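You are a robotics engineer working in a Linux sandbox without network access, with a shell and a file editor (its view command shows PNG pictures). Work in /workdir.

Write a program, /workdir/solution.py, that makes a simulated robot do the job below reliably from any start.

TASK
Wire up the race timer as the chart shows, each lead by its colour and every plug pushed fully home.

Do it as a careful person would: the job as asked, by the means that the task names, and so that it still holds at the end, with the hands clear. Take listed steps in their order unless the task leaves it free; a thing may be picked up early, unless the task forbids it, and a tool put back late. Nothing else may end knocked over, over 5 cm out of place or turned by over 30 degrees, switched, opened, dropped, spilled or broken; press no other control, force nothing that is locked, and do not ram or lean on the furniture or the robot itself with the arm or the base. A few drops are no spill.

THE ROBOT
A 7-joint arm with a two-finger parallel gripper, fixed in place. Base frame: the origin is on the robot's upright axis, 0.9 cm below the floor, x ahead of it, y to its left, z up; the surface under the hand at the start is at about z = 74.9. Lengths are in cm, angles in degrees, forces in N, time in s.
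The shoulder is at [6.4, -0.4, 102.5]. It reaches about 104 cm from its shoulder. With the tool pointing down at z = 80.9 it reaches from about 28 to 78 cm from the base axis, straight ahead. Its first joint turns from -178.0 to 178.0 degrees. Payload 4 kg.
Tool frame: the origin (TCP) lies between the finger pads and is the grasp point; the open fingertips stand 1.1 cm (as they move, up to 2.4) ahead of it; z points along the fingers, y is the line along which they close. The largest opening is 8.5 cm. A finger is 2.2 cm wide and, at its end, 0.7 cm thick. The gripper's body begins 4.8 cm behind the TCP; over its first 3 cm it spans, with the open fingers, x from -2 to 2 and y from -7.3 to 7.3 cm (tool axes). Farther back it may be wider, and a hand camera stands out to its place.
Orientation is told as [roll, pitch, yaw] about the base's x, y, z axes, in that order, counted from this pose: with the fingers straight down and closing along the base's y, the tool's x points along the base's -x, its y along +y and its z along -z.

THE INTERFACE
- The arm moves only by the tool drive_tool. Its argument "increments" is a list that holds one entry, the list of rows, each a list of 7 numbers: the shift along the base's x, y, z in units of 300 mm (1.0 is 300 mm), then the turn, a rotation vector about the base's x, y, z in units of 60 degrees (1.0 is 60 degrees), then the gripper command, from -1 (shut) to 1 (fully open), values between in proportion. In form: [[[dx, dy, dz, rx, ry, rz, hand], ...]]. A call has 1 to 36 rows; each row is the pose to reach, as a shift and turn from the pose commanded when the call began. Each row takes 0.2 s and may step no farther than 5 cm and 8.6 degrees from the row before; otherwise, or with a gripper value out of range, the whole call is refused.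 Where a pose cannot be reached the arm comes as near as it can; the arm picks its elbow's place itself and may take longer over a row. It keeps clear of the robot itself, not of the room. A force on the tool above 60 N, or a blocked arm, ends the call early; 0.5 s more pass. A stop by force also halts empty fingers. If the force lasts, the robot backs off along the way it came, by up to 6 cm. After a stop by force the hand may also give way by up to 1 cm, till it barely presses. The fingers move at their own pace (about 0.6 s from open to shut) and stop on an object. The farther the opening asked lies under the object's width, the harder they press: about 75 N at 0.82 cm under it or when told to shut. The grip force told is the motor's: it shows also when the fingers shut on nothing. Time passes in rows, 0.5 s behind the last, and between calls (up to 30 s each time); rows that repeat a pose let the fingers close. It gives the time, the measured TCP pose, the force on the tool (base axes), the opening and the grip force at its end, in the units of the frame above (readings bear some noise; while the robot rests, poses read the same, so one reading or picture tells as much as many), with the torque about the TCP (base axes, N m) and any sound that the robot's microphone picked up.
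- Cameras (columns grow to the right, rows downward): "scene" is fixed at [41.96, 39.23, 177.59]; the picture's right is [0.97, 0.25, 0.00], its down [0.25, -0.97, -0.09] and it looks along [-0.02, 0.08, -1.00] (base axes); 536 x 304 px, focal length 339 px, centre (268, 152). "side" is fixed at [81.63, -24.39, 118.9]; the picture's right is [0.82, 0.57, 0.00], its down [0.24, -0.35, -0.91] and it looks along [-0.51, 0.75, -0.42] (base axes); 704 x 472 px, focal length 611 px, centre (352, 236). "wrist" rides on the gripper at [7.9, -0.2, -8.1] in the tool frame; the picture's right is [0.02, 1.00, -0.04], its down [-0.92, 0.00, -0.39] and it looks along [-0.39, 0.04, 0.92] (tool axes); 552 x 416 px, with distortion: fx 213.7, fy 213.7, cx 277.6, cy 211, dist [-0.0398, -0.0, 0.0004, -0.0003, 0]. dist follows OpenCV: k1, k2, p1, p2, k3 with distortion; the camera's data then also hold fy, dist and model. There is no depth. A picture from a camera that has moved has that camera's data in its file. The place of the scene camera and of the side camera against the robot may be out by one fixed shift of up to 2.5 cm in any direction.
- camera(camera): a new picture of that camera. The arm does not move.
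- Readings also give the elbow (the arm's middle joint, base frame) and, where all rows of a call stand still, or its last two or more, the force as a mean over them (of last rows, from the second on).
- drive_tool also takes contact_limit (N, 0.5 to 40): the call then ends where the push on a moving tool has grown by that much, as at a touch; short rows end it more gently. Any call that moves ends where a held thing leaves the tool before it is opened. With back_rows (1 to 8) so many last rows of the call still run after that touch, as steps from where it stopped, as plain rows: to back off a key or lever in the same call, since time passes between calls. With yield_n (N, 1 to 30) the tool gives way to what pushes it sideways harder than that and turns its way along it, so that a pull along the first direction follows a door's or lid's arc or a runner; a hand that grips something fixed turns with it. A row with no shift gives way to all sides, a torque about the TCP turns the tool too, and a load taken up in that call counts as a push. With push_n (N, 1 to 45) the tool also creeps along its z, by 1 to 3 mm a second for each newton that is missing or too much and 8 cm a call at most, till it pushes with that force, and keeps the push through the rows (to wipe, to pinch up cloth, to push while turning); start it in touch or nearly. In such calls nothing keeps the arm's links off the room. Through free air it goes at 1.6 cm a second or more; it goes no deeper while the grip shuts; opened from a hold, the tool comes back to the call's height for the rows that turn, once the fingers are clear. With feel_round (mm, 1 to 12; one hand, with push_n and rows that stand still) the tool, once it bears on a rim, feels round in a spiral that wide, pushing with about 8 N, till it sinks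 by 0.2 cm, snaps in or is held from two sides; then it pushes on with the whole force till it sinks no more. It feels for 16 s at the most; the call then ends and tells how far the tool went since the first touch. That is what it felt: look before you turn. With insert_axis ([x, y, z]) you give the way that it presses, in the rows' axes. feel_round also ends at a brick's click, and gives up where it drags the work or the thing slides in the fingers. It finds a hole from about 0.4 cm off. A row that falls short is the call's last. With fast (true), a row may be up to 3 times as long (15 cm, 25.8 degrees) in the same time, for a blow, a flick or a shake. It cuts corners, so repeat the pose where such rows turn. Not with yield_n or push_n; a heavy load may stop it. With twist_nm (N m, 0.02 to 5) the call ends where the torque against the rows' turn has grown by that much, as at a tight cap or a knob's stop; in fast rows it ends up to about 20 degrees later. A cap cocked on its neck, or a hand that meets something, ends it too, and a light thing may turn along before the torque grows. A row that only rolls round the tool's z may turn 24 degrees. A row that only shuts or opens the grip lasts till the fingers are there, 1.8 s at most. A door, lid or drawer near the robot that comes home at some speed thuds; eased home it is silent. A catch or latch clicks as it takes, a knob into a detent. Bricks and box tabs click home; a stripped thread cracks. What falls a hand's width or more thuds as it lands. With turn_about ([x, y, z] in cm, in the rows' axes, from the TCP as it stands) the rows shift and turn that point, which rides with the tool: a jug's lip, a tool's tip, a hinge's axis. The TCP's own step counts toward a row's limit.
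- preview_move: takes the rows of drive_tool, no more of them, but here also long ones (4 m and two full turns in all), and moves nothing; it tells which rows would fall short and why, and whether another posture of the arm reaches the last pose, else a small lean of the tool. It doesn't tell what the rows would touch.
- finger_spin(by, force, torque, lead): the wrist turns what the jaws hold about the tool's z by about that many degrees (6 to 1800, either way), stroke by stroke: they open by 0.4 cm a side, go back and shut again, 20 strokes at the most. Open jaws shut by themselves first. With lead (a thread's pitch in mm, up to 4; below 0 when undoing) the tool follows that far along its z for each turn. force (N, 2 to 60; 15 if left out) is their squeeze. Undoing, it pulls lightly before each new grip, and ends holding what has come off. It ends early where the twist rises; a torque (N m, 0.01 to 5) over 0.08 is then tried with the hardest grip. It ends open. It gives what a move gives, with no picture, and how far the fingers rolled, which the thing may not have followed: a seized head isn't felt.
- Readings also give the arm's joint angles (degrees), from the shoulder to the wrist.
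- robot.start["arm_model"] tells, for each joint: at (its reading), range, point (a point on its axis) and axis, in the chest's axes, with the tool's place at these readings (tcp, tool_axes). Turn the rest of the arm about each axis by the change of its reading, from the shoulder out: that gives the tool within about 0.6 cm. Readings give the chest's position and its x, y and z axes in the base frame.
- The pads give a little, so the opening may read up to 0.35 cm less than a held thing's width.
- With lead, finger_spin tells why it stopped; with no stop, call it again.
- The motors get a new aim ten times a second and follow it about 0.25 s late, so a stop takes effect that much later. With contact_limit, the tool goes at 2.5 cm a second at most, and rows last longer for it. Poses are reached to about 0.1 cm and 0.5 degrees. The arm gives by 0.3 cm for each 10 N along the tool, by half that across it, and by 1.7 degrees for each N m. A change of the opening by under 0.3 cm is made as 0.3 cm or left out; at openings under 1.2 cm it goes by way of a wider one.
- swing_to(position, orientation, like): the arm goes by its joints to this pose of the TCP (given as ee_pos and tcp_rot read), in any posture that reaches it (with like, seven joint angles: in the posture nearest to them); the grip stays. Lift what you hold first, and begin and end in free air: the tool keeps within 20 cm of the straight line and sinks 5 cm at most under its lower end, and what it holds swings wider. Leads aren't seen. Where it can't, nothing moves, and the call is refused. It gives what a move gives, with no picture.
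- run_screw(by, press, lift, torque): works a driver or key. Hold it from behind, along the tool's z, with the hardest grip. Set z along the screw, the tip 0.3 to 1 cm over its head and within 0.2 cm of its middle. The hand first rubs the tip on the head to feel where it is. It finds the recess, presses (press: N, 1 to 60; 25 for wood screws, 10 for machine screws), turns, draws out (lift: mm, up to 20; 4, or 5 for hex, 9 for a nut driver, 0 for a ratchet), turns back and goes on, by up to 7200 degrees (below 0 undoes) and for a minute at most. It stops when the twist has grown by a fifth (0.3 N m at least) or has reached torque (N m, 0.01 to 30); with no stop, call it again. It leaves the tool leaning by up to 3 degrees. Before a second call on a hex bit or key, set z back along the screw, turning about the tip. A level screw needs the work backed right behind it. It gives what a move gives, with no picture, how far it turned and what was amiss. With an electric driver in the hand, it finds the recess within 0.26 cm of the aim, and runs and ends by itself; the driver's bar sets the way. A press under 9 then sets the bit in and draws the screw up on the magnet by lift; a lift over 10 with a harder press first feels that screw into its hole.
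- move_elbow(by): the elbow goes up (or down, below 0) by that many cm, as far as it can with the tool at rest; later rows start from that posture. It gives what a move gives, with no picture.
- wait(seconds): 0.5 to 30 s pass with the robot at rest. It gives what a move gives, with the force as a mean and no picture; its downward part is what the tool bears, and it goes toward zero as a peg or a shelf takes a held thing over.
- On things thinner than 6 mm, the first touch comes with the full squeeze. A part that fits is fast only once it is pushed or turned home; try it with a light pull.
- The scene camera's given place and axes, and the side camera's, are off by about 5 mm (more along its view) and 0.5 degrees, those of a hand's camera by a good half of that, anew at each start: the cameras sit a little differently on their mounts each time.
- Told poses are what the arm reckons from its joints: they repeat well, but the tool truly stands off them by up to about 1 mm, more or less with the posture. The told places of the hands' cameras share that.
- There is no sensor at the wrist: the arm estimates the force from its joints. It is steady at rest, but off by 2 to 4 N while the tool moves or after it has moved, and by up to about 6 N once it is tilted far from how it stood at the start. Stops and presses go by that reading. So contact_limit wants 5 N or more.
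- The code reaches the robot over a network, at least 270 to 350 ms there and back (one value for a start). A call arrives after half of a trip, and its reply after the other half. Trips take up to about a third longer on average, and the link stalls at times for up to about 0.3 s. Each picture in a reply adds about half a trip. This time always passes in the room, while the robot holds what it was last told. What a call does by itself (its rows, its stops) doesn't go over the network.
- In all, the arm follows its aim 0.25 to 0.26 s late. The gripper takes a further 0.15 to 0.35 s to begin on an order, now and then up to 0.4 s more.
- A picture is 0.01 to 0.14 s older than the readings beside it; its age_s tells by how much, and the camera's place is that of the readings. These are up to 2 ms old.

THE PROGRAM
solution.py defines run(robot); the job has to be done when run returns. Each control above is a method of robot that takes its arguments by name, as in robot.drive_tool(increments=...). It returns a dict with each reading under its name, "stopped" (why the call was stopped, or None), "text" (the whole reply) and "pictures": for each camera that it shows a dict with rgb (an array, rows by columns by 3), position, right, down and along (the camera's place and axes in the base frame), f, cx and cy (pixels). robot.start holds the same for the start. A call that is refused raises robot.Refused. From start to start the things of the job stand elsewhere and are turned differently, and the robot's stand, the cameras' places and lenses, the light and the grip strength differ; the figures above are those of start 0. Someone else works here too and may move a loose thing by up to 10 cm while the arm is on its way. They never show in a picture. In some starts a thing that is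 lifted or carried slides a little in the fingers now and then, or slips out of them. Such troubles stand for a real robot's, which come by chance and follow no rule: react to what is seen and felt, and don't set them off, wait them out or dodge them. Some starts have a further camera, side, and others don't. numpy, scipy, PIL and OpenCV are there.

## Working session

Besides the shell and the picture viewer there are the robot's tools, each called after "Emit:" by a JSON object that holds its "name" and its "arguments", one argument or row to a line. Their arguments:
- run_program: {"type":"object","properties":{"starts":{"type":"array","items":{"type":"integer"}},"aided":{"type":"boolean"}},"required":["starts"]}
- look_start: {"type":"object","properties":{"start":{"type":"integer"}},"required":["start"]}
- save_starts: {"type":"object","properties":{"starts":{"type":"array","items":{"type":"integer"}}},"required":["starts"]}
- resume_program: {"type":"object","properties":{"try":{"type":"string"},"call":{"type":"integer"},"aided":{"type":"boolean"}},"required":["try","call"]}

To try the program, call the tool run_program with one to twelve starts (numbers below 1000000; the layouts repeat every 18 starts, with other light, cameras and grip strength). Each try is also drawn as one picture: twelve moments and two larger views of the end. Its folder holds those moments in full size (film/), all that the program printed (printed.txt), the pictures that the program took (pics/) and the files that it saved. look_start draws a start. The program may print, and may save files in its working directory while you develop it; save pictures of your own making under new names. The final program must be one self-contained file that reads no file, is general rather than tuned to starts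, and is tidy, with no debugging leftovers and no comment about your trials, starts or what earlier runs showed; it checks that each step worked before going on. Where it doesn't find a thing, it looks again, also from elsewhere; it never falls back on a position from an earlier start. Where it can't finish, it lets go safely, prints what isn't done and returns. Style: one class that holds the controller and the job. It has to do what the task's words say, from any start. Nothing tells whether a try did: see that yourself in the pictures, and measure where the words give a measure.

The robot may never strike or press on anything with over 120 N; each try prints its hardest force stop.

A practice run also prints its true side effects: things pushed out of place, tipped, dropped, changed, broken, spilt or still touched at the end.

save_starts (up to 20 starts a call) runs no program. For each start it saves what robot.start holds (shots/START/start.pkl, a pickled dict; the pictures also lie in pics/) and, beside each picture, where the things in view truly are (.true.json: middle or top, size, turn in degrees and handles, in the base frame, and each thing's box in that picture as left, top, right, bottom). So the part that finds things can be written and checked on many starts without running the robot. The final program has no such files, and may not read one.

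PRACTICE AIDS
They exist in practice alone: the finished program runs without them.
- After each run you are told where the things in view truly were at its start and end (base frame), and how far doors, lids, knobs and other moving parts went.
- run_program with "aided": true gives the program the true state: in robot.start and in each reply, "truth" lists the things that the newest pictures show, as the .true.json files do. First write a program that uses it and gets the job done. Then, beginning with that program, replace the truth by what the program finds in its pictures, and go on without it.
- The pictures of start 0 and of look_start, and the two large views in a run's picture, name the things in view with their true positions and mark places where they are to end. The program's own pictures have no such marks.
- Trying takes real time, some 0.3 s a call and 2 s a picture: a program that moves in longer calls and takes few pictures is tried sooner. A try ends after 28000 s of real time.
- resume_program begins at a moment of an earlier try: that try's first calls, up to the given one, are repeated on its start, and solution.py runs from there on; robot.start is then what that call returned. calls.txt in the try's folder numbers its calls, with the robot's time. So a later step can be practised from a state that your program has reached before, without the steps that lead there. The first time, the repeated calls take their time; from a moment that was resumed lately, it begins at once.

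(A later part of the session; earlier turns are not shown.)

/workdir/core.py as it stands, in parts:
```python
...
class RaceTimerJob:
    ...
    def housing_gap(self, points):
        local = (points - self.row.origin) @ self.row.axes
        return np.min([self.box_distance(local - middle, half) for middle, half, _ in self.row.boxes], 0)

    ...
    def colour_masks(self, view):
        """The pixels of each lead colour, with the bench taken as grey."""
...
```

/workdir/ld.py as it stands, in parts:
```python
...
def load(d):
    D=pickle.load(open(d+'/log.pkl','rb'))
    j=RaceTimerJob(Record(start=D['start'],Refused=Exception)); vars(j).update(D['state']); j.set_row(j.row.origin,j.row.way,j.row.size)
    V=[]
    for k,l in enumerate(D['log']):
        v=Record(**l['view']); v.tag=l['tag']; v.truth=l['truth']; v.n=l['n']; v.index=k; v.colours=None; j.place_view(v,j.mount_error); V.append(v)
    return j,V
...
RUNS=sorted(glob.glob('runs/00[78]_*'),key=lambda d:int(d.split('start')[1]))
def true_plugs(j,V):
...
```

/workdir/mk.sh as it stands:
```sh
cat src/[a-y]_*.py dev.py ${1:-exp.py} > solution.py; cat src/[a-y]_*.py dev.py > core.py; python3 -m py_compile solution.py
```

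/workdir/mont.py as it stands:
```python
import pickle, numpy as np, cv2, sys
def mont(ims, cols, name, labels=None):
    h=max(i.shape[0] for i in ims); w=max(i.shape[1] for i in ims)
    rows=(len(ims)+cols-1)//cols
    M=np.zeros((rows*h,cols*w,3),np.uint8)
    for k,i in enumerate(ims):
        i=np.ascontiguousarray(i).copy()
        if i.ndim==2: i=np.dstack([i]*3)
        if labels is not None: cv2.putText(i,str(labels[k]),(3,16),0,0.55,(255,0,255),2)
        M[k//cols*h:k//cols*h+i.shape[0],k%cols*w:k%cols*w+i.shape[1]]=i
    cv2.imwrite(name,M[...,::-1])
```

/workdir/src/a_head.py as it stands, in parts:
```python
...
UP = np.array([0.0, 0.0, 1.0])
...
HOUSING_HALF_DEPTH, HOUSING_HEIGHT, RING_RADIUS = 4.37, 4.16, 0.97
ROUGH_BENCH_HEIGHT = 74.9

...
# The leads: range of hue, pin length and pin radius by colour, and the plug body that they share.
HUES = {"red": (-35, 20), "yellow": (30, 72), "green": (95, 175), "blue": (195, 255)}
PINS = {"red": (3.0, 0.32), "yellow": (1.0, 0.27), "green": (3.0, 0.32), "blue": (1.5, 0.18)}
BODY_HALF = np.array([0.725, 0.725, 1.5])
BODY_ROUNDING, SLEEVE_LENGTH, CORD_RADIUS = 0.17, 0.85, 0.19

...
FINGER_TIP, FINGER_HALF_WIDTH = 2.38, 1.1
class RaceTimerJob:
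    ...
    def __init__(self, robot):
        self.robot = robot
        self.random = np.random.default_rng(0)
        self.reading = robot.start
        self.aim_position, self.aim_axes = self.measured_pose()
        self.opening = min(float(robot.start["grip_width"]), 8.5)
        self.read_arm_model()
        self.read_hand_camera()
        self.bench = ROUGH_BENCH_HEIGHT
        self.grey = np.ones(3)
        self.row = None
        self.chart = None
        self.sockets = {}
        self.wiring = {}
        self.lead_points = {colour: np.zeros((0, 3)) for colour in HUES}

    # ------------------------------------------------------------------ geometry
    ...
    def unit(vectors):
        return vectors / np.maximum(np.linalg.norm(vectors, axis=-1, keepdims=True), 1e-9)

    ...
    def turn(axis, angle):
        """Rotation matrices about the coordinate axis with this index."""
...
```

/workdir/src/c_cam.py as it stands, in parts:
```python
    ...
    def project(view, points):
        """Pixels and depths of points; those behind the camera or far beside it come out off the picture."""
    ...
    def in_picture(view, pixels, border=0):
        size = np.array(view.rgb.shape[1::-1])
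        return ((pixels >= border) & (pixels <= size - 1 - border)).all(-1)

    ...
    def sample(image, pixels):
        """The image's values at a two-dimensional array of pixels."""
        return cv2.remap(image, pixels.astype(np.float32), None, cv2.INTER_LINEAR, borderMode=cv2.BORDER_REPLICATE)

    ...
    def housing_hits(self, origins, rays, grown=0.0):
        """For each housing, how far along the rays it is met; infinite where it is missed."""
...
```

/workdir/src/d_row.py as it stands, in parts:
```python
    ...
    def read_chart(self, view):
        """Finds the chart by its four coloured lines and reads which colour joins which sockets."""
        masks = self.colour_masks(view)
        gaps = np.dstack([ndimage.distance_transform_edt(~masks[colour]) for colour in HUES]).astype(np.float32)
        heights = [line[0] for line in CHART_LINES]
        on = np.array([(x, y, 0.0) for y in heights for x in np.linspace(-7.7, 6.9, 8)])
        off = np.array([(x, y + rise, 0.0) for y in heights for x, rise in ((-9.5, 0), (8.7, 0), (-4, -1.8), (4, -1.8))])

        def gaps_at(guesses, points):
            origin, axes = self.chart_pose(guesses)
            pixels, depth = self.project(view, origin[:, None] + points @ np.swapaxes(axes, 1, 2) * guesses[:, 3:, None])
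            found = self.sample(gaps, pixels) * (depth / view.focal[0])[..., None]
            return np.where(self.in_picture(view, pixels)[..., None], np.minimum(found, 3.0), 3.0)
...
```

View /workdir/v/a.png

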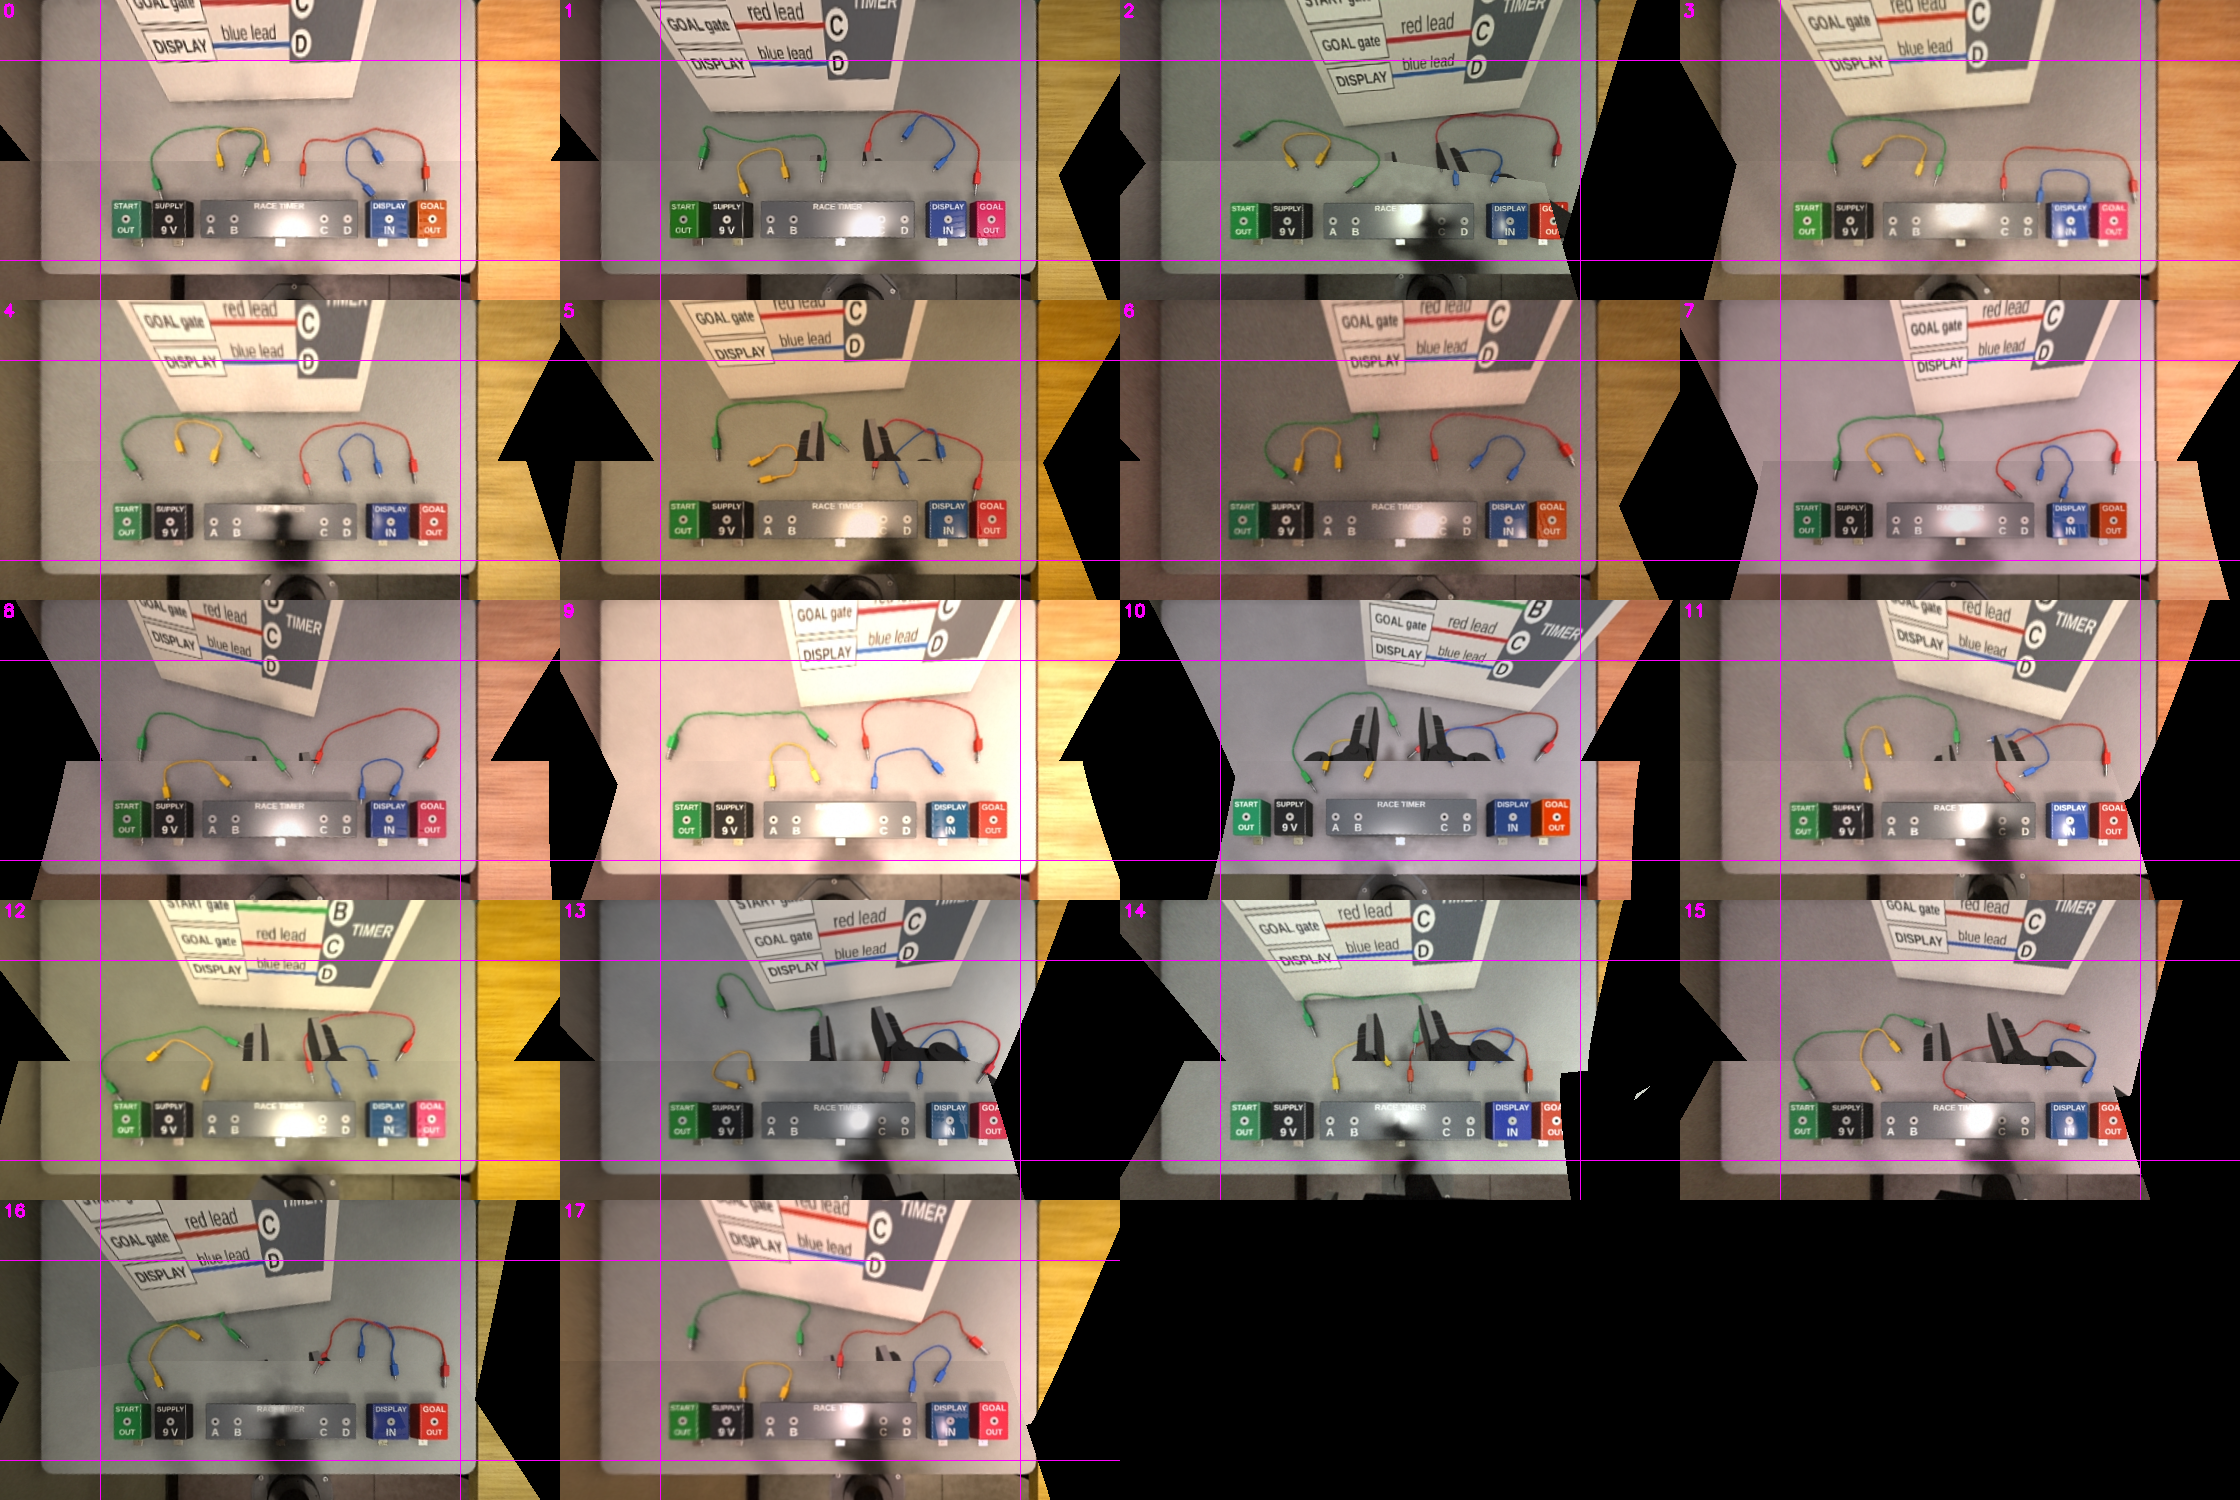

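```bash
cd /workdir && cat > src/e_leads.py <<'E'
    # ------------------------------------------------------------------ seeing the leads

    def tints(self, view):
        """For each lead colour, how strongly every pixel shows it with the bench taken as grey; and the brightness."""
        spots = np.array(list(product(np.arange(6.0, 18), np.arange(-36.0, 37, 2), [-HOUSING_HEIGHT])))
        pixels = self.project(view, self.row.origin + spots @ self.row.axes.T)[0]
        pixels = pixels[self.in_picture(view, pixels)]
        samples = self.sample(view.rgb, pixels[None])[0].astype(float) if len(pixels) else np.zeros((0, 3))
        samples = samples[(samples.min(-1) > 60) & (samples.max(-1) < 250)]
        if len(samples) > 100:
            self.grey = np.median(samples / samples.mean(-1, keepdims=True), 0)
        rgb = cv2.GaussianBlur(view.rgb.astype(np.float32), (0, 0), 0.6) / self.grey.astype(np.float32)
        a, b = rgb[..., 0] - (rgb[..., 1] + rgb[..., 2]) / 2, (rgb[..., 1] - rgb[..., 2]) * 0.866
        hue, chroma = np.degrees(np.arctan2(b, a)), np.hypot(a, b)
        return {colour: chroma * ((hue - low) % 360 < high - low) for colour, (low, high) in HUES.items()}, rgb.max(-1)

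    def layer(self, view, colour):
        """What a picture of the hand camera tells of one lead, pixel by pixel."""
        if view.layers is None:
            view.layers = self.make_layers(view)
        return view.layers[colour]

    def make_layers(self, view):
        rays = self.pixel_rays @ view.axes.T
        housings = self.housing_hits(view.position, rays, 0.3)
        eye, ways = (view.position - self.chart.origin) @ self.chart.axes, rays @ self.chart.axes
        on_chart = eye + ways * (eye[2] / np.maximum(-ways[..., 2:], 1e-6))
        lines = (np.abs(on_chart[..., 0]) < 11) & (np.abs(on_chart[..., 1] - 17) < 11)
        eye, ways = (view.position - self.row.origin) @ self.row.axes, rays @ self.row.axes
        landing = (eye + ways * ((view.position[2] - self.bench) / np.maximum(-ways[..., 2:], 1e-6)))[..., :2]
        room = ((landing < BENCH_FROM) | (landing > BENCH_TO)).any(-1) & np.isinf(np.min(housings, 0))
        eye, ways = (view.position - view.tool[0]) @ view.tool[1], rays @ view.tool[1]
        to_fingers = (eye[0] - FINGER_HALF_WIDTH) / np.maximum(-ways[..., 0], 1e-6)
        aside, ahead = np.abs(eye[1] + ways[..., 1] * to_fingers), eye[2] + ways[..., 2] * to_fingers
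        fingers = (ahead < FINGER_TIP + 0.3) & (aside < view.opening / 2 + 1.7 + 2.5 * np.maximum(-ahead, 0))
        clear = np.min(housings + [np.where(fingers, to_fingers, 999.0)], 0).astype(np.float32)

        tints, brightness = self.tints(view)
        faint = {colour: tint > 0.14 * brightness + 3 for colour, tint in tints.items()}
        painted = {paint: np.isfinite(hit) for hit, (_, _, paint) in zip(housings, self.row.boxes)}
        doubt = {colour: lines | painted.get(colour, False) | (room & (colour in ("red", "yellow"))) for colour in HUES}
        layers = {}
        for colour, tint in tints.items():
            cover = np.minimum((tint - 2) / (0.42 * brightness + 2), tint / (0.85 * ndimage.maximum_filter(tint, 5) + 1))
            cover = np.clip(2 * cover - 0.5, 0, 1)
            others = np.any([faint[name] & ~doubt[name] for name in HUES if name != colour], 0)
            known = ~(ndimage.binary_dilation(faint[colour] & doubt[colour]) | (others & (cover < 0.5)))
            layers[colour] = Record(cover=cover, known=known, clear=clear, faint=faint[colour] & known)
        return layers

    def votes(self, points, views, colour, radius):
        """In how many pictures a ball of this radius about each point has the colour, and in how many it has not."""
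        hits, misses = np.zeros(len(points), int), np.zeros(len(points), int)
        for view in views:
            layer = self.layer(view, colour)
            chosen = np.flatnonzero(misses < 2)
            pixels, depth = self.project(view, points[chosen])
            inside = self.in_picture(view, pixels, 2) & (depth < 48)
            chosen, scale = chosen[inside], depth[inside] / view.focal[0]
            at = tuple(np.rint(pixels[inside].T[::-1]).astype(int))
            in_sight = layer.clear[at] > np.linalg.norm(points[chosen] - view.position, axis=-1)
            if radius > CORD_RADIUS:
                sure = ndimage.distance_transform_edt((layer.cover > 0.5) & layer.known)[at] * scale > radius
                maybe = ndimage.distance_transform_edt(layer.faint | ~layer.known)[at] * scale > radius / 2
            else:
                sure = ndimage.distance_transform_edt(~layer.faint)[at] * scale < 0.1
                maybe = sure | ~layer.known[at]
            hits[chosen] += sure & in_sight
            misses[chosen] += ~maybe & in_sight
        return hits, misses

    def free_space(self, middle, reach, grain):
        """A grid of the points over the bench, within reach of a point, where a lead could be."""
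        steps = np.arange(-reach, reach + grain, grain)
        heights = np.arange(0.3, 19.0, grain) + self.bench - middle[2]
        points = middle + np.stack(np.meshgrid(steps, steps, heights), -1).reshape(-1, 3)
        return points[np.linalg.norm(points - middle, axis=-1) < reach]

    def trace_leads(self, views, middle, reach):
        """Brings the points of all cords near a place up to date."""
        grid = self.free_space(middle, reach, 0.45)
        for colour, old in self.lead_points.items():
            hits, misses = self.votes(grid, views, colour, 0.0)
            new = grid[(hits >= np.where(grid[:, 2] < self.bench + 1.0, 2, 3)) & (misses == 0)]
            points = np.vstack([new, old[self.votes(old, views, colour, 0.0)[1] == 0]])
            self.lead_points[colour] = points[np.unique(np.rint(points / 0.45), axis=0, return_index=True)[1]]

    def cutout(self, view, colour, middle, grain):
        """The lead's cover round a point, as if the camera looked straight at it, on a grid in cm."""
        layer = self.layer(view, colour)
        distance = np.linalg.norm(middle - view.position)
        sight = (middle - view.position) / distance
        right = self.unit(np.cross(view.axes[:, 1], sight))
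        axes = np.array([right, np.cross(sight, right), sight]).T
        steps = np.arange(-3.4, 3.41, grain)
        grid = np.stack(np.meshgrid(steps, steps), -1)
        pixels = self.project(view, middle + grid @ axes.T[:2])[0]
        cover = self.sample(layer.cover, pixels)
        usable = (self.in_picture(view, pixels) & (self.sample(layer.known.astype(np.float32), pixels) > 0.9)
                  & ((self.sample(layer.clear, pixels) > distance) | (cover > 0.9))
                  & (np.linalg.norm(grid, axis=-1) < 3.45))
        return Record(eye=view.position, axes=axes, distance=distance, grid=grid[usable], cover=cover[usable],
                      blur=max(1.5 * grain, 1.5 * distance / view.focal[0]), weight=grain * min(1.0, 16 / distance))

    def silhouette(self, cutout, colour, position, axes):
        """The cover that a plug with this pose would give in a cutout; many poses may be given at once."""
        half = BODY_HALF * self.row.size
        pin_length, pin_radius = np.array(PINS[colour]) * self.row.size
        marks = [-half[2] - 0.1, -half[2] - SLEEVE_LENGTH, -half[2] - SLEEVE_LENGTH - 0.5,
                 half[2] + 0.1, half[2] + pin_length - pin_radius]
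        points = np.vstack([np.array(list(product((-1, 1), repeat=3))) * (half - BODY_ROUNDING), np.outer(marks, UP)])
        local = (position[..., None, :] + points @ np.swapaxes(axes, -1, -2) - cutout.eye) @ cutout.axes
        scale = cutout.distance / local[..., 2:]
        flat = local[..., :2] * scale

        def rod(first, last, first_radius, last_radius):
            start, span = flat[..., first, None, :], (flat[..., last, :] - flat[..., first, :])[..., None, :]
            share = np.clip(((cutout.grid - start) * span).sum(-1) / ((span * span).sum(-1) + 1e-9), 0, 1)
            radius = first_radius * scale[..., first, :] * (1 - share) + last_radius * scale[..., last, :] * share
            return np.linalg.norm(cutout.grid - start - share[..., None] * span, axis=-1) - radius

        ends = np.array([(a, a + step) for step in (1, 2, 4) for a in range(8) if not a & step])
        normals = self.unit(flat[..., ends[:, 0], ::-1] - flat[..., ends[:, 1], ::-1]) * [1, -1]
        normals = np.swapaxes(np.concatenate([normals, -normals], -2), -1, -2)
        body = (cutout.grid @ normals - (flat[..., :8, :] @ normals).max(-2, keepdims=True)).max(-1) - BODY_ROUNDING
        outside = np.minimum(body, np.minimum(rod(8, 9, *SLEEVE_RADII), rod(9, 10, CORD_RADIUS, CORD_RADIUS)))
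        facing = (axes[..., 2] * (cutout.eye - position)).sum(-1, keepdims=True) > half[2]
        outside = np.maximum(outside, np.where(facing, -rod(11, 12, pin_radius, pin_radius), -9.0))
        return np.clip(0.5 - outside / cutout.blur, 0, 1)

    def mismatch(self, cutouts, colour, position, axes):
        return np.concatenate([(self.silhouette(cutout, colour, position, axes) - cutout.cover) * cutout.weight
                               for cutout in cutouts], -1)

    def flaw(self, cutouts, colour, position, axes):
        """How badly a plug's pose fits: the share of its outline that lacks the colour, or of its surroundings that has it."""
        lacking, extra, area = 0.0, 0.0, 1e-6
        for cutout in cutouts:
            expected = self.silhouette(cutout, colour, position, axes)
            near = self.silhouette(Record(**{**vars(cutout), "blur": 1.0}), colour, position, axes) > 0
            lacking += np.maximum(expected - cutout.cover, 0).sum() * cutout.weight ** 2
            extra += np.maximum(cutout.cover - expected, 0)[near].sum() * cutout.weight ** 2
            area += expected.sum() * cutout.weight ** 2
        return (lacking + extra + 0.1) / area

    def fit_plug(self, views, colour, position, axes, grain=0.1):
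        """Refines a plug's pose on several pictures."""
        cutouts = [self.cutout(view, colour, position, grain) for view in views]

        def pose(x):
            return position + x[:3], axes @ Rotation.from_rotvec(x[3:]).as_matrix()

        fit = least_squares(lambda x: np.r_[self.mismatch(cutouts, colour, *pose(x)), x * 0.03], np.zeros(6),
                            max_nfev=15, ftol=1e-3)
        position, axes = pose(fit.x)
        return Record(colour=colour, position=position, axes=axes, flaw=self.flaw(cutouts, colour, position, axes))

    def plug_at(self, views, colour, position):
        """The plug that fits best near a point, whichever way it is turned."""
        index = np.arange(150)
        ways = self.turn(2, index * 137.508) @ self.turn(1, np.degrees(np.arccos(1 - (2 * index + 1) / len(index))))
        turns = np.concatenate([ways, ways @ self.turn(2, 45.0)])
        cutouts = [self.cutout(view, colour, position, 0.3) for view in views]
        costs = (self.mismatch(cutouts, colour, position[None], turns) ** 2).sum(-1)
        plugs = []
        for _ in range(3):
            axes = turns[costs.argmin()]
            costs[turns[:, :, 2] @ axes[:, 2] > 0.7] = np.inf
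            plugs.append(self.fit_plug(views, colour, position, axes, 0.2))
        best = min(plugs, key=lambda plug: plug.flaw)
        changes = (np.eye(3), self.turn(2, 30.0), self.turn(2, -30.0), self.turn(0, 180.0))
        return min((self.fit_plug(views, colour, best.position, best.axes @ change) for change in changes),
                   key=lambda plug: plug.flaw)

    def find_plugs(self, views, colour, middle, reach):
        """The loose plugs of one colour that the pictures show within reach of a point."""
        grid = self.free_space(middle, reach, 0.45)
        hits, misses = self.votes(grid, views, colour, 0.5)
        points = grid[(hits >= 2) & (misses == 0)]
        points = points[self.housing_gap(points) > 0.3]
        for name in self.seated:
            points = points[np.linalg.norm(points - self.seat_of(name), axis=-1) > 2.0]
        plugs = []
        for _ in range(4):
            if len(points) == 0:
                break
            near = cKDTree(points).query_ball_point(points, 1.3)
            centre = points[max(near, key=len)].mean(0)
            points = points[np.linalg.norm(points - centre, axis=-1) > 1.8]
            plug = self.plug_at(views, colour, centre)
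            if plug.flaw < 0.33 and all(np.linalg.norm(plug.position - other.position) > 1.3 for other in plugs):
                plugs.append(plug)
        return sorted(plugs, key=lambda plug: plug.flaw)

E
python3 - <<'E'
s=open('src/a_head.py').read()
s=s.replace('"red": (-35, 20), "yellow": (30, 72), "green": (95, 175)','"red": (-30, 19), "yellow": (28, 85), "green": (100, 175)')
s=s.replace("ROUGH_BENCH_HEIGHT = 74.9","BENCH_FROM, BENCH_TO, ROUGH_BENCH_HEIGHT = (-13.0, -48.5), (60.0, 59.0), 74.9")
s=s.replace("BODY_ROUNDING, SLEEVE_LENGTH, CORD_RADIUS = 0.17, 0.85, 0.19","BODY_ROUNDING, SLEEVE_LENGTH, SLEEVE_RADII, CORD_RADIUS = 0.17, 0.85, (0.42, 0.25), 0.19")
s=s.replace("        self.wiring = {}\n","        self.wiring = {}\n        self.seated = {}\n")
open('src/a_head.py','w').write(s)
s=open('src/c_cam.py').read().replace("colours=None","layers=None"); open('src/c_cam.py','w').write(s)
s=open('src/d_row.py').read()
s=s.replace('''        masks = self.colour_masks(view)
        gaps = np.dstack([ndimage.distance_transform_edt(~masks[colour]) for colour in HUES]).astype(np.float32)
''','''        tints, brightness = self.tints(view)
        gaps = np.dstack([ndimage.distance_transform_edt(tint < 0.25 * brightness + 4) for tint in tints.values()])
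''')
open('src/d_row.py','w').write(s)
E
sed -i 's/v.colours=None/v.layers=None/' ld.py; sh mk.sh
cat > t11.py <<'E'
from ld import *
from multiprocessing import Pool
cv2.setNumThreads(1)
def one(d):
    j,V=load(d); T=true_plugs(j,V); out=[]
    groups={}
    for v in V[8:]: groups.setdefault(v.tag,[]).append(v)
    for tag,W in groups.items():
        if tag.startswith('half'):
            side=int(tag[4:]); M=j.row.origin+j.row.way*side*22+j.row.away*14; M[2]=j.bench; jobs=[(c,M,32) for c in (('yellow','green') if side>0 else ('red','blue'))]
        else:
            k=int(tag[5]); jobs=[(T[k].colour,T[k].position,4)]
        for c,M,R in jobs:
            t0=time.time(); P=j.find_plugs(W,c,M,R); dt=time.time()-t0
            want=[t for t in T if t.colour==c and np.linalg.norm(t.position-M)<R]
            used=set()
            for t in want:
                m=[k for k,p in enumerate(P) if np.linalg.norm(p.position-t.position)<1.5]
                if not m: out.append((d,tag,c,'MISS',(t.position-j.row.origin)@j.row.axes)); continue
                p=P[m[0]]; used.add(m[0]); z=t.axes.T@p.axes[:,2]; x=t.axes.T@p.axes[:,0]
                out.append((d,tag,c,'ok',np.r_[(p.position-t.position)@t.axes,np.degrees(np.arctan2(z[:2],z[2])),(np.degrees(np.arctan2(x[1],x[0]))+45)%90-45,p.flaw,dt]))
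            for k,p in enumerate(P):
                if k not in used: out.append((d,tag,c,'GHOST',np.r_[(p.position-j.row.origin)@j.row.axes,p.flaw]))
    return out
if __name__=='__main__':
    O=sum(Pool(2).map(one,RUNS[:int(sys.argv[1])]),[])
    for kind in('half','close'):
        A=np.array([o[4] for o in O if o[3]=='ok' and o[1].startswith(kind)]); print(kind,len(A),'\n',np.percentile(A,[2,16,50,84,98],axis=0))
    for o in O:
        if o[3]!='ok' or abs(o[4][:3]).max()>.35 or abs(o[4][3:5]).max()>8 or o[4][6]>.22: print(*o)
E
export OMP_NUM_THREADS=1 OPENBLAS_NUM_THREADS=1; time python3 t11.py 18
```

```text
half 129 
 [[ -0.16  -0.16  -0.09  -2.98  -2.29 -11.48   0.11   1.24]
 [ -0.09  -0.06  -0.03  -0.76  -0.86  -4.93   0.13   2.2 ]
 [ -0.03   0.     0.03   0.73  -0.09   0.21   0.16   2.57]
 [  0.02   0.08   0.09   2.55   0.64   4.02   0.19   3.11]
 [  0.11   0.12   0.15   5.09   2.15  12.83   0.23   4.63]]
close 36 
 [[-0.07 -0.11 -0.07 -0.82 -1.   -7.32  0.08  0.97]
 [-0.04 -0.06 -0.02  0.65 -0.5  -3.8   0.09  1.04]
 [ 0.02 -0.01  0.03  1.02 -0.07  0.1   0.11  1.13]
 [ 0.06  0.05  0.08  1.82  0.49  3.15  0.13  1.21]
 [ 0.1   0.13  0.19  3.35  1.12  5.3   0.2   1.25]]
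runs/007_start1 half1 green MISS [13.5   4.12 -3.27]
runs/007_start2 half1 green MISS [20.56 37.52 -3.2 ]
runs/007_start4 half-1 blue ok [-0.09 -0.   -0.   -1.06  0.3   4.75  0.22  2.94]
runs/007_start5 half-1 red MISS [  9.01 -34.01  -3.38]
runs/007_start5 half1 yellow ok [-0.01  0.08  0.1  -1.62  0.3  -7.57  0.29  2.42]
runs/007_start5 half1 yellow ok [-0.02  0.04  0.11 -0.89 -0.12 -8.48  0.27  2.42]
runs/007_start5 half1 green MISS [20.01  1.22 -3.38]
runs/007_start7 half1 yellow MISS [12.98 20.6  -3.19]
runs/007_start7 half1 yellow MISS [15.72  9.89 -3.19]
runs/007_start8 half1 green MISS [19.   33.96 -3.34]
runs/007_start8 half1 green MISS [13.62 -0.17 -3.34]
runs/008_start9 half1 yellow MISS [10.95  6.11 -3.32]
runs/008_start9 half1 green MISS [18.97 41.12 -3.32]
runs/008_start10 half-1 red MISS [18.07 -5.   -3.23]
runs/008_start10 half1 yellow MISS [13.43 18.29 -3.23]
runs/008_start10 half1 yellow MISS [11.7   8.   -3.23]
runs/008_start12 half-1 blue ok [ -0.21  -0.05   0.03  -1.44  -0.09 -11.39   0.22   2.7 ]
runs/008_start12 half1 green ok [-0.06 -0.15  0.05  5.13 -8.06 10.6   0.19  3.08]
runs/008_start13 half1 green ok [-0.13  0.    0.    1.65 -0.22  1.77  0.24  1.19]
runs/008_start13 half1 green MISS [19.95  4.15 -3.29]
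runs/008_start13 close0 yellow yellow ok [-0.06  0.05  0.08 -0.24 -0.33  2.88  0.23  0.88]
runs/008_start15 half-1 red MISS [ 6.47  0.06 -3.34]
runs/008_start16 half1 green ok [-0.01 -0.2   0.09  0.41  8.49 29.92  0.13  1.56]
real	1m56.816s
user	3m45.945s
sys	0m2.742s
```

```bash
cd /workdir && cat >> ld.py <<'E'
def show_layer(j,v,c,plugs=()):
    L=j.layer(v,c); im=(v.rgb*0.6).astype(np.uint8)
    im[~L.known]=(90,0,90); im[L.clear<500]//=2; im[L.faint]=(0,160,160); 
    a=(L.cover*L.known)[...,None]; im=(im*(1-a)+255*a).astype(np.uint8)
    for p in plugs: draw(j,v,im,p)
    return im
def draw(j,v,im,p,s=1,o=(0,0),col=(255,0,255)):
    h=BODY_HALF*j.row.size; P=np.vstack([np.array(list(product((-1,1),repeat=3)))*h,[0,0,h[2]],[0,0,h[2]+PINS[p.colour][0]*j.row.size]])
    px=(j.project(v,p.position+P@p.axes.T)[0]-o+.5)*s-.5
    for a,b in [(a,a+st) for st in(1,2,4) for a in range(8) if not a&st]+[(8,9)]:
        cv2.line(im,tuple((px[a]*16).astype(int).tolist()),tuple((px[b]*16).astype(int).tolist()),col,1,cv2.LINE_AA,4)
E
cat > t12.py <<'E'
from ld import *
ims=[]
for k,tag,c in ((7,'half1','yellow'),(8,'half1','green'),(10,'half1','yellow'),(9,'half1','yellow')):
    j,V=load(RUNS[k]); W=[v for v in V if v.tag==tag]; T=[t for t in true_plugs(j,V) if t.colour==c]
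    ims+=[show_layer(j,v,c) for v in W]
    for t in T: print(k,j.votes(t.position[None],W,c,.5),j.fit_plug(W,c,t.position,t.axes).flaw)
mont(ims,4,'v/a.png')
E
python3 t12.py
```

```text
7 (array([4]), array([0])) 0.19563928418485915
7 (array([4]), array([0])) 0.18501505812033314
8 (array([1]), array([0])) 0.167758291828855
8 (array([0]), array([0])) 0.06108037068568831
10 (array([4]), array([0])) 0.1709506907601913
10 (array([1]), array([0])) 0.1333123695459602
9 (array([4]), array([0])) 0.1538137840144176
9 (array([1]), array([0])) 0.12188191810010635
```

View /workdir/v/a.png

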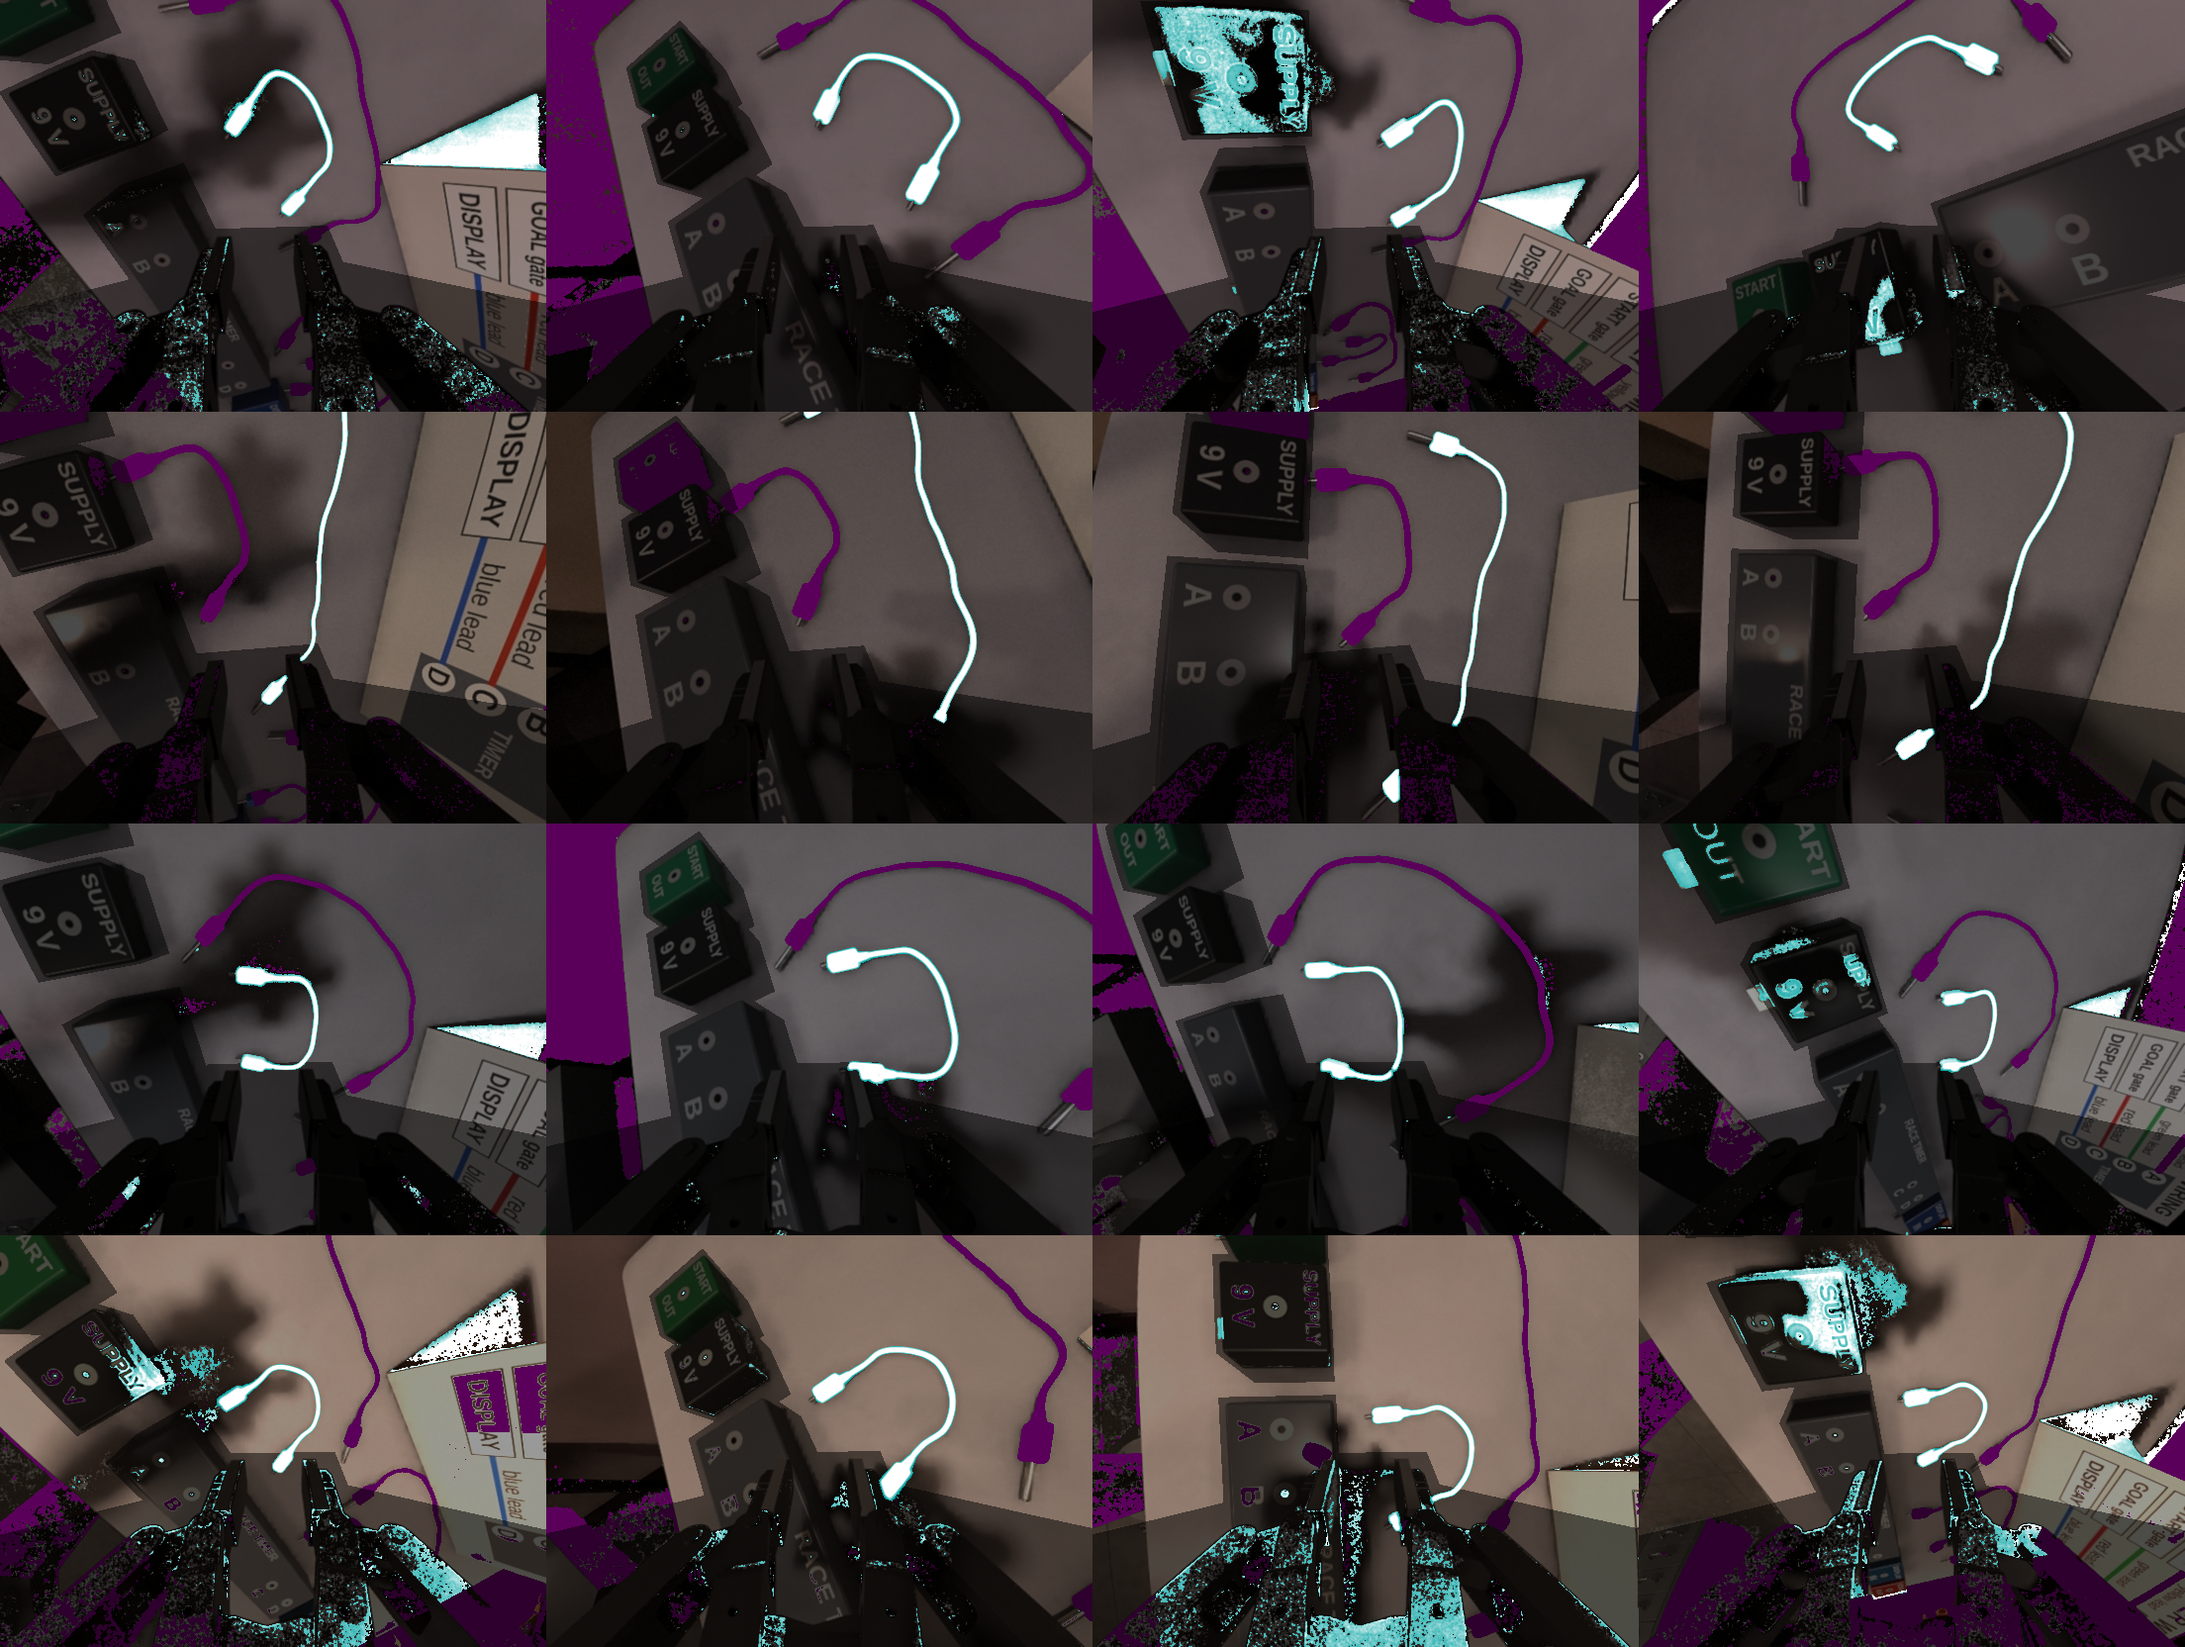

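```bash
cd /workdir && grep -n "snap\|first touch\|stopped" runs/004_start0/printed.txt | cut -c1-520 | head -30; python3 -c "
import pickle;d=pickle.load(open('shots/0/start.pkl','rb'));print(d['arm_model']['range'])"; tail -5 runs/004_start0/calls.txt | cut -c1-300
```

```text
[[-175.0, 175.0], [-126.0, 126.0], [-175.0, 175.0], [2.0, 145.0], [-175.0, 175.0], [-117.0, 117.0], [-175.0, 175.0]]
35 86.3 s camera
36 86.8 s camera
37 89.4 s swing_to
38 89.7 s camera
39 90.2 s camera
```

```bash
cd /workdir && grep -n -B1 -A2 "snap\|first touch\|row's line" runs/003_start0/printed.txt | cut -c1-620 | head -70
```

```text
3-move t 13.3 cmd [47.56 46.42 80.46] pos [47.2, 45.96, 80.93] drot [ 0.56 -0.57  0.2 ] F [1.4, 1.0, -0.2] T [-0.15, 0.1, -0.03] g 3.53 0.1 q [47.9, 74.7, 3.0, 21.4, -3.8, 103.1, -2.7] {"joints allow a turn about the tool's z of": [180.0, -180.0]}
4:move t 18.6 cmd [47.56 46.42 75.96] pos [47.2, 45.92, 77.43] drot [ 0.56 -0.57  0.2 ] F [0.9, -0.7, 1.7] T [0.09, 0.04, 0.0] g 3.53 0.1 q [48.0, 76.4, 2.9, 24.1, -3.7, 98.8, -2.5] {'stopped': "stopped in row 17: the force on the tool changed by as much as was asked; the commanded pose now lies on the row's line, as far along as the tool got", "joints allow a turn about the tool's z of": [180.0, -180.0], 'stopped in row 17': "the force on the tool changed by as much as was asked; the commanded pose now lies on the row's line, as far along as the tool got"}
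5-move t 20.1 cmd [47.2  45.92 77.43] pos [47.21, 45.93, 77.43] drot [0. 0. 0.] F [1.3, -0.4, 1.0] T [0.11, 0.04, 0.01] g 3.53 0.0 q [48.0, 76.3, 2.9, 24.1, -3.7, 98.7, -2.5] {'mean force': [1.3, -0.47, 1.12], "joints allow a turn about the tool's z of": [180.0, -180.0]}
6-move t 21.1 cmd [47.2  45.92 77.83] pos [47.28, 45.91, 77.86] drot [ 0.07 -0.07 -0.  ] F [0.5, 0.0, 0.9] T [0.02, -0.06, -0.2] g 3.53 0.0 q [47.9, 76.2, 2.9, 23.5, -3.7, 99.4, -2.5] {"joints allow a turn about the tool's z of": [180.0, -180.0]}
--
15-   TRUE [([67.2, 25.3, 75.7], 1.0, 90), ([42.1, 33.4, 83.6], 0.0, 2)]
16:move t 39.5 cmd [42.04 31.36 80.52] pos [42.03, 31.38, 82.48] drot [ 0.1   0.1  -0.22] F [-1.4, -2.8, -2.5] T [0.28, 0.22, -0.18] g 1.48 74.7 q [-38.7, 89.1, -66.0, 119.8, 1.8, 6.5, 102.1] {'stopped': "stopped in row 14: the force on the tool changed by as much as was asked; the commanded pose now lies on the row's line, as far along as the tool got", "joints allow a turn about the tool's z of": [350.0, -140.0], 'stopped in row 14': "the force on the tool changed by as much as was asked; the commanded pose now lies on the row's line, as far along as the tool got"}
17-   TRUE [([67.2, 25.3, 75.7], -3.0, 90), ([42.1, 33.5, 81.3], 0.0, 1)]
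18:move t 44.8 cmd [42.03 31.38 82.48] pos [42.02, 31.25, 80.87] drot [ 2.4  -0.07  0.61] F [-1.6, -1.4, 1.2] T [0.18, 0.11, -0.21] g 1.48 75.1 q [-40.1, 94.2, -65.5, 117.9, 4.5, 8.8, 104.2] {'stopped': 'stopped in row 6: it sank and bears again, or is held from two sides; the commanded pose is now the measured one', 'mean force': [-1.24, -2.44, 8.38], "joints allow a turn about the tool's z of": [350.0, -140.0], 'the tool went since the first touch': [-0.01, -0.14, -1.06], 'heard': 'snap', 'stopped in row 6': 'it sank and bears again, or is held from two sides; the commanded pose is now the measured one'}
19-   TRUE [([67.2, 25.3, 75.7], -5.0, 90), ([42.0, 33.4, 79.8], 1.0, 1)]
20-move t 47.3 cmd [42.02 31.25 80.87] pos [42.02, 31.25, 80.87] drot [0. 0. 0.] F [-1.7, -1.7, 0.8] T [0.16, 0.08, -0.24] g 1.48 74.9 q [-40.1, 94.2, -65.5, 117.8, 4.5, 8.8, 104.2] {'mean force': [-1.63, -1.68, 0.74], "joints allow a turn about the tool's z of": [350.0, -140.0]}
--
30-move t 66.0 cmd [55.42 31.87 80.46] pos [55.41, 31.83, 80.36] drot [ 0.1  -0.19 -0.13] F [0.5, 0.6, 0.4] T [-0.03, 0.14, 0.04] g 3.53 0.2 q [33.3, 62.6, -18.9, 53.8, 30.9, 81.9, 35.4] {"joints allow a turn about the tool's z of": [250.0, -150.0]}
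31:move t 71.1 cmd [55.42 31.87 75.96] pos [55.43, 31.83, 77.43] drot [ 0.2  -0.1  -0.07] F [0.3, 1.2, -0.3] T [-0.13, 0.14, 0.16] g 3.57 0.2 q [33.3, 64.7, -18.4, 54.7, 31.2, 78.9, 34.7] {'stopped': "stopped in row 16: the force on the tool changed by as much as was asked; the commanded pose now lies on the row's line, as far along as the tool got", "joints allow a turn about the tool's z of": [250.0, -150.0], 'stopped in row 16': "the force on the tool changed by as much as was asked; the commanded pose now lies on the row's line, as far along as the tool got"}
32-move t 72.6 cmd [55.43 31.83 77.43] pos [55.45, 31.84, 77.44] drot [-0.   -0.09 -0.07] F [0.7, 1.3, -0.9] T [-0.11, 0.12, 0.16] g 3.57 0.4 q [33.3, 64.7, -18.3, 54.8, 31.3, 78.8, 34.6] {'mean force': [0.59, 1.32, -0.91], "joints allow a turn about the tool's z of": [250.0, -150.0]}
33-move t 73.6 cmd [55.43 31.83 77.83] pos [55.46, 31.87, 77.84] drot [-0.   -0.09 -0.07] F [0.1, 1.1, -1.0] T [-0.15, -0.03, -0.18] g 3.53 0.1 q [33.3, 64.4, -18.4, 54.7, 31.2, 79.2, 34.7] {"joints allow a turn about the tool's z of": [250.0, -150.0]}
--
42-   TRUE [([62.8, 21.7, 77.5], 2.0, 18), ([53.1, 23.3, 82.7], -100.0, 1)]
43:move t 92.9 cmd [50.94 23.63 81.05] pos [51.04, 23.55, 81.53] drot [-0.53  0.19 -0.  ] F [0.1, -3.8, -9.3] T [0.13, -0.63, 0.16] g 1.48 74.5 q [107.2, 91.6, 70.3, 127.7, 13.6, -13.1, -113.0] {'stopped': "stopped in row 14: the force on the tool changed by as much as was asked; the commanded pose now lies on the row's line, as far along as the tool got", "joints allow a turn about the tool's z of": [160.0, -20.0], 'heard': 'snap', 'stopped in row 14': "the force on the tool changed by as much as was asked; the commanded pose now lies on the row's line, as far along as the tool got"}
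44-   TRUE [([62.9, 21.6, 77.4], -1.0, 22), ([53.1, 23.2, 80.5], -100.0, 1)]
45:move t 102.4 cmd [51.04 23.55 81.53] pos [50.9, 23.56, 81.36] drot [-0.61 -2.74  0.44] F [-0.7, -3.0, -2.9] T [0.5, -0.48, 0.32] g 1.48 75.4 q [108.6, 94.8, 69.3, 127.5, 3.9, -12.2, -106.9] {'stopped': "stopped in row 6: the arm was blocked (arm near the robot's body); the commanded pose is now the measured one", 'mean force': [-0.55, -3.66, 4.69], "joints allow a turn about the tool's z of": [160.0, 0.0], 'the tool went since the first touch': [-0.11, 0.01, -0.05], 'stops so far': 1, 'stopped in row 6': "the arm was blocked (arm near the robot's body); the commanded pose is now the measured one"}
46-   TRUE [([62.9, 21.6, 77.4], -1.0, 22), ([53.0, 23.2, 80.4], -99.0, 2)]
47-move t 105.0 cmd [50.9  23.56 81.36] pos [50.9, 23.56, 81.36] drot [-0.   0.   0.1] F [-1.0, -2.1, -3.2] T [0.51, -0.46, 0.31] g 1.48 74.4 q [108.6, 94.7, 69.3, 127.5, 4.0, -12.2, -106.8] {'mean force': [-0.99, -2.23, -3.23], "joints allow a turn about the tool's z of": [160.0, 0.0], 'stops so far': 1}
```

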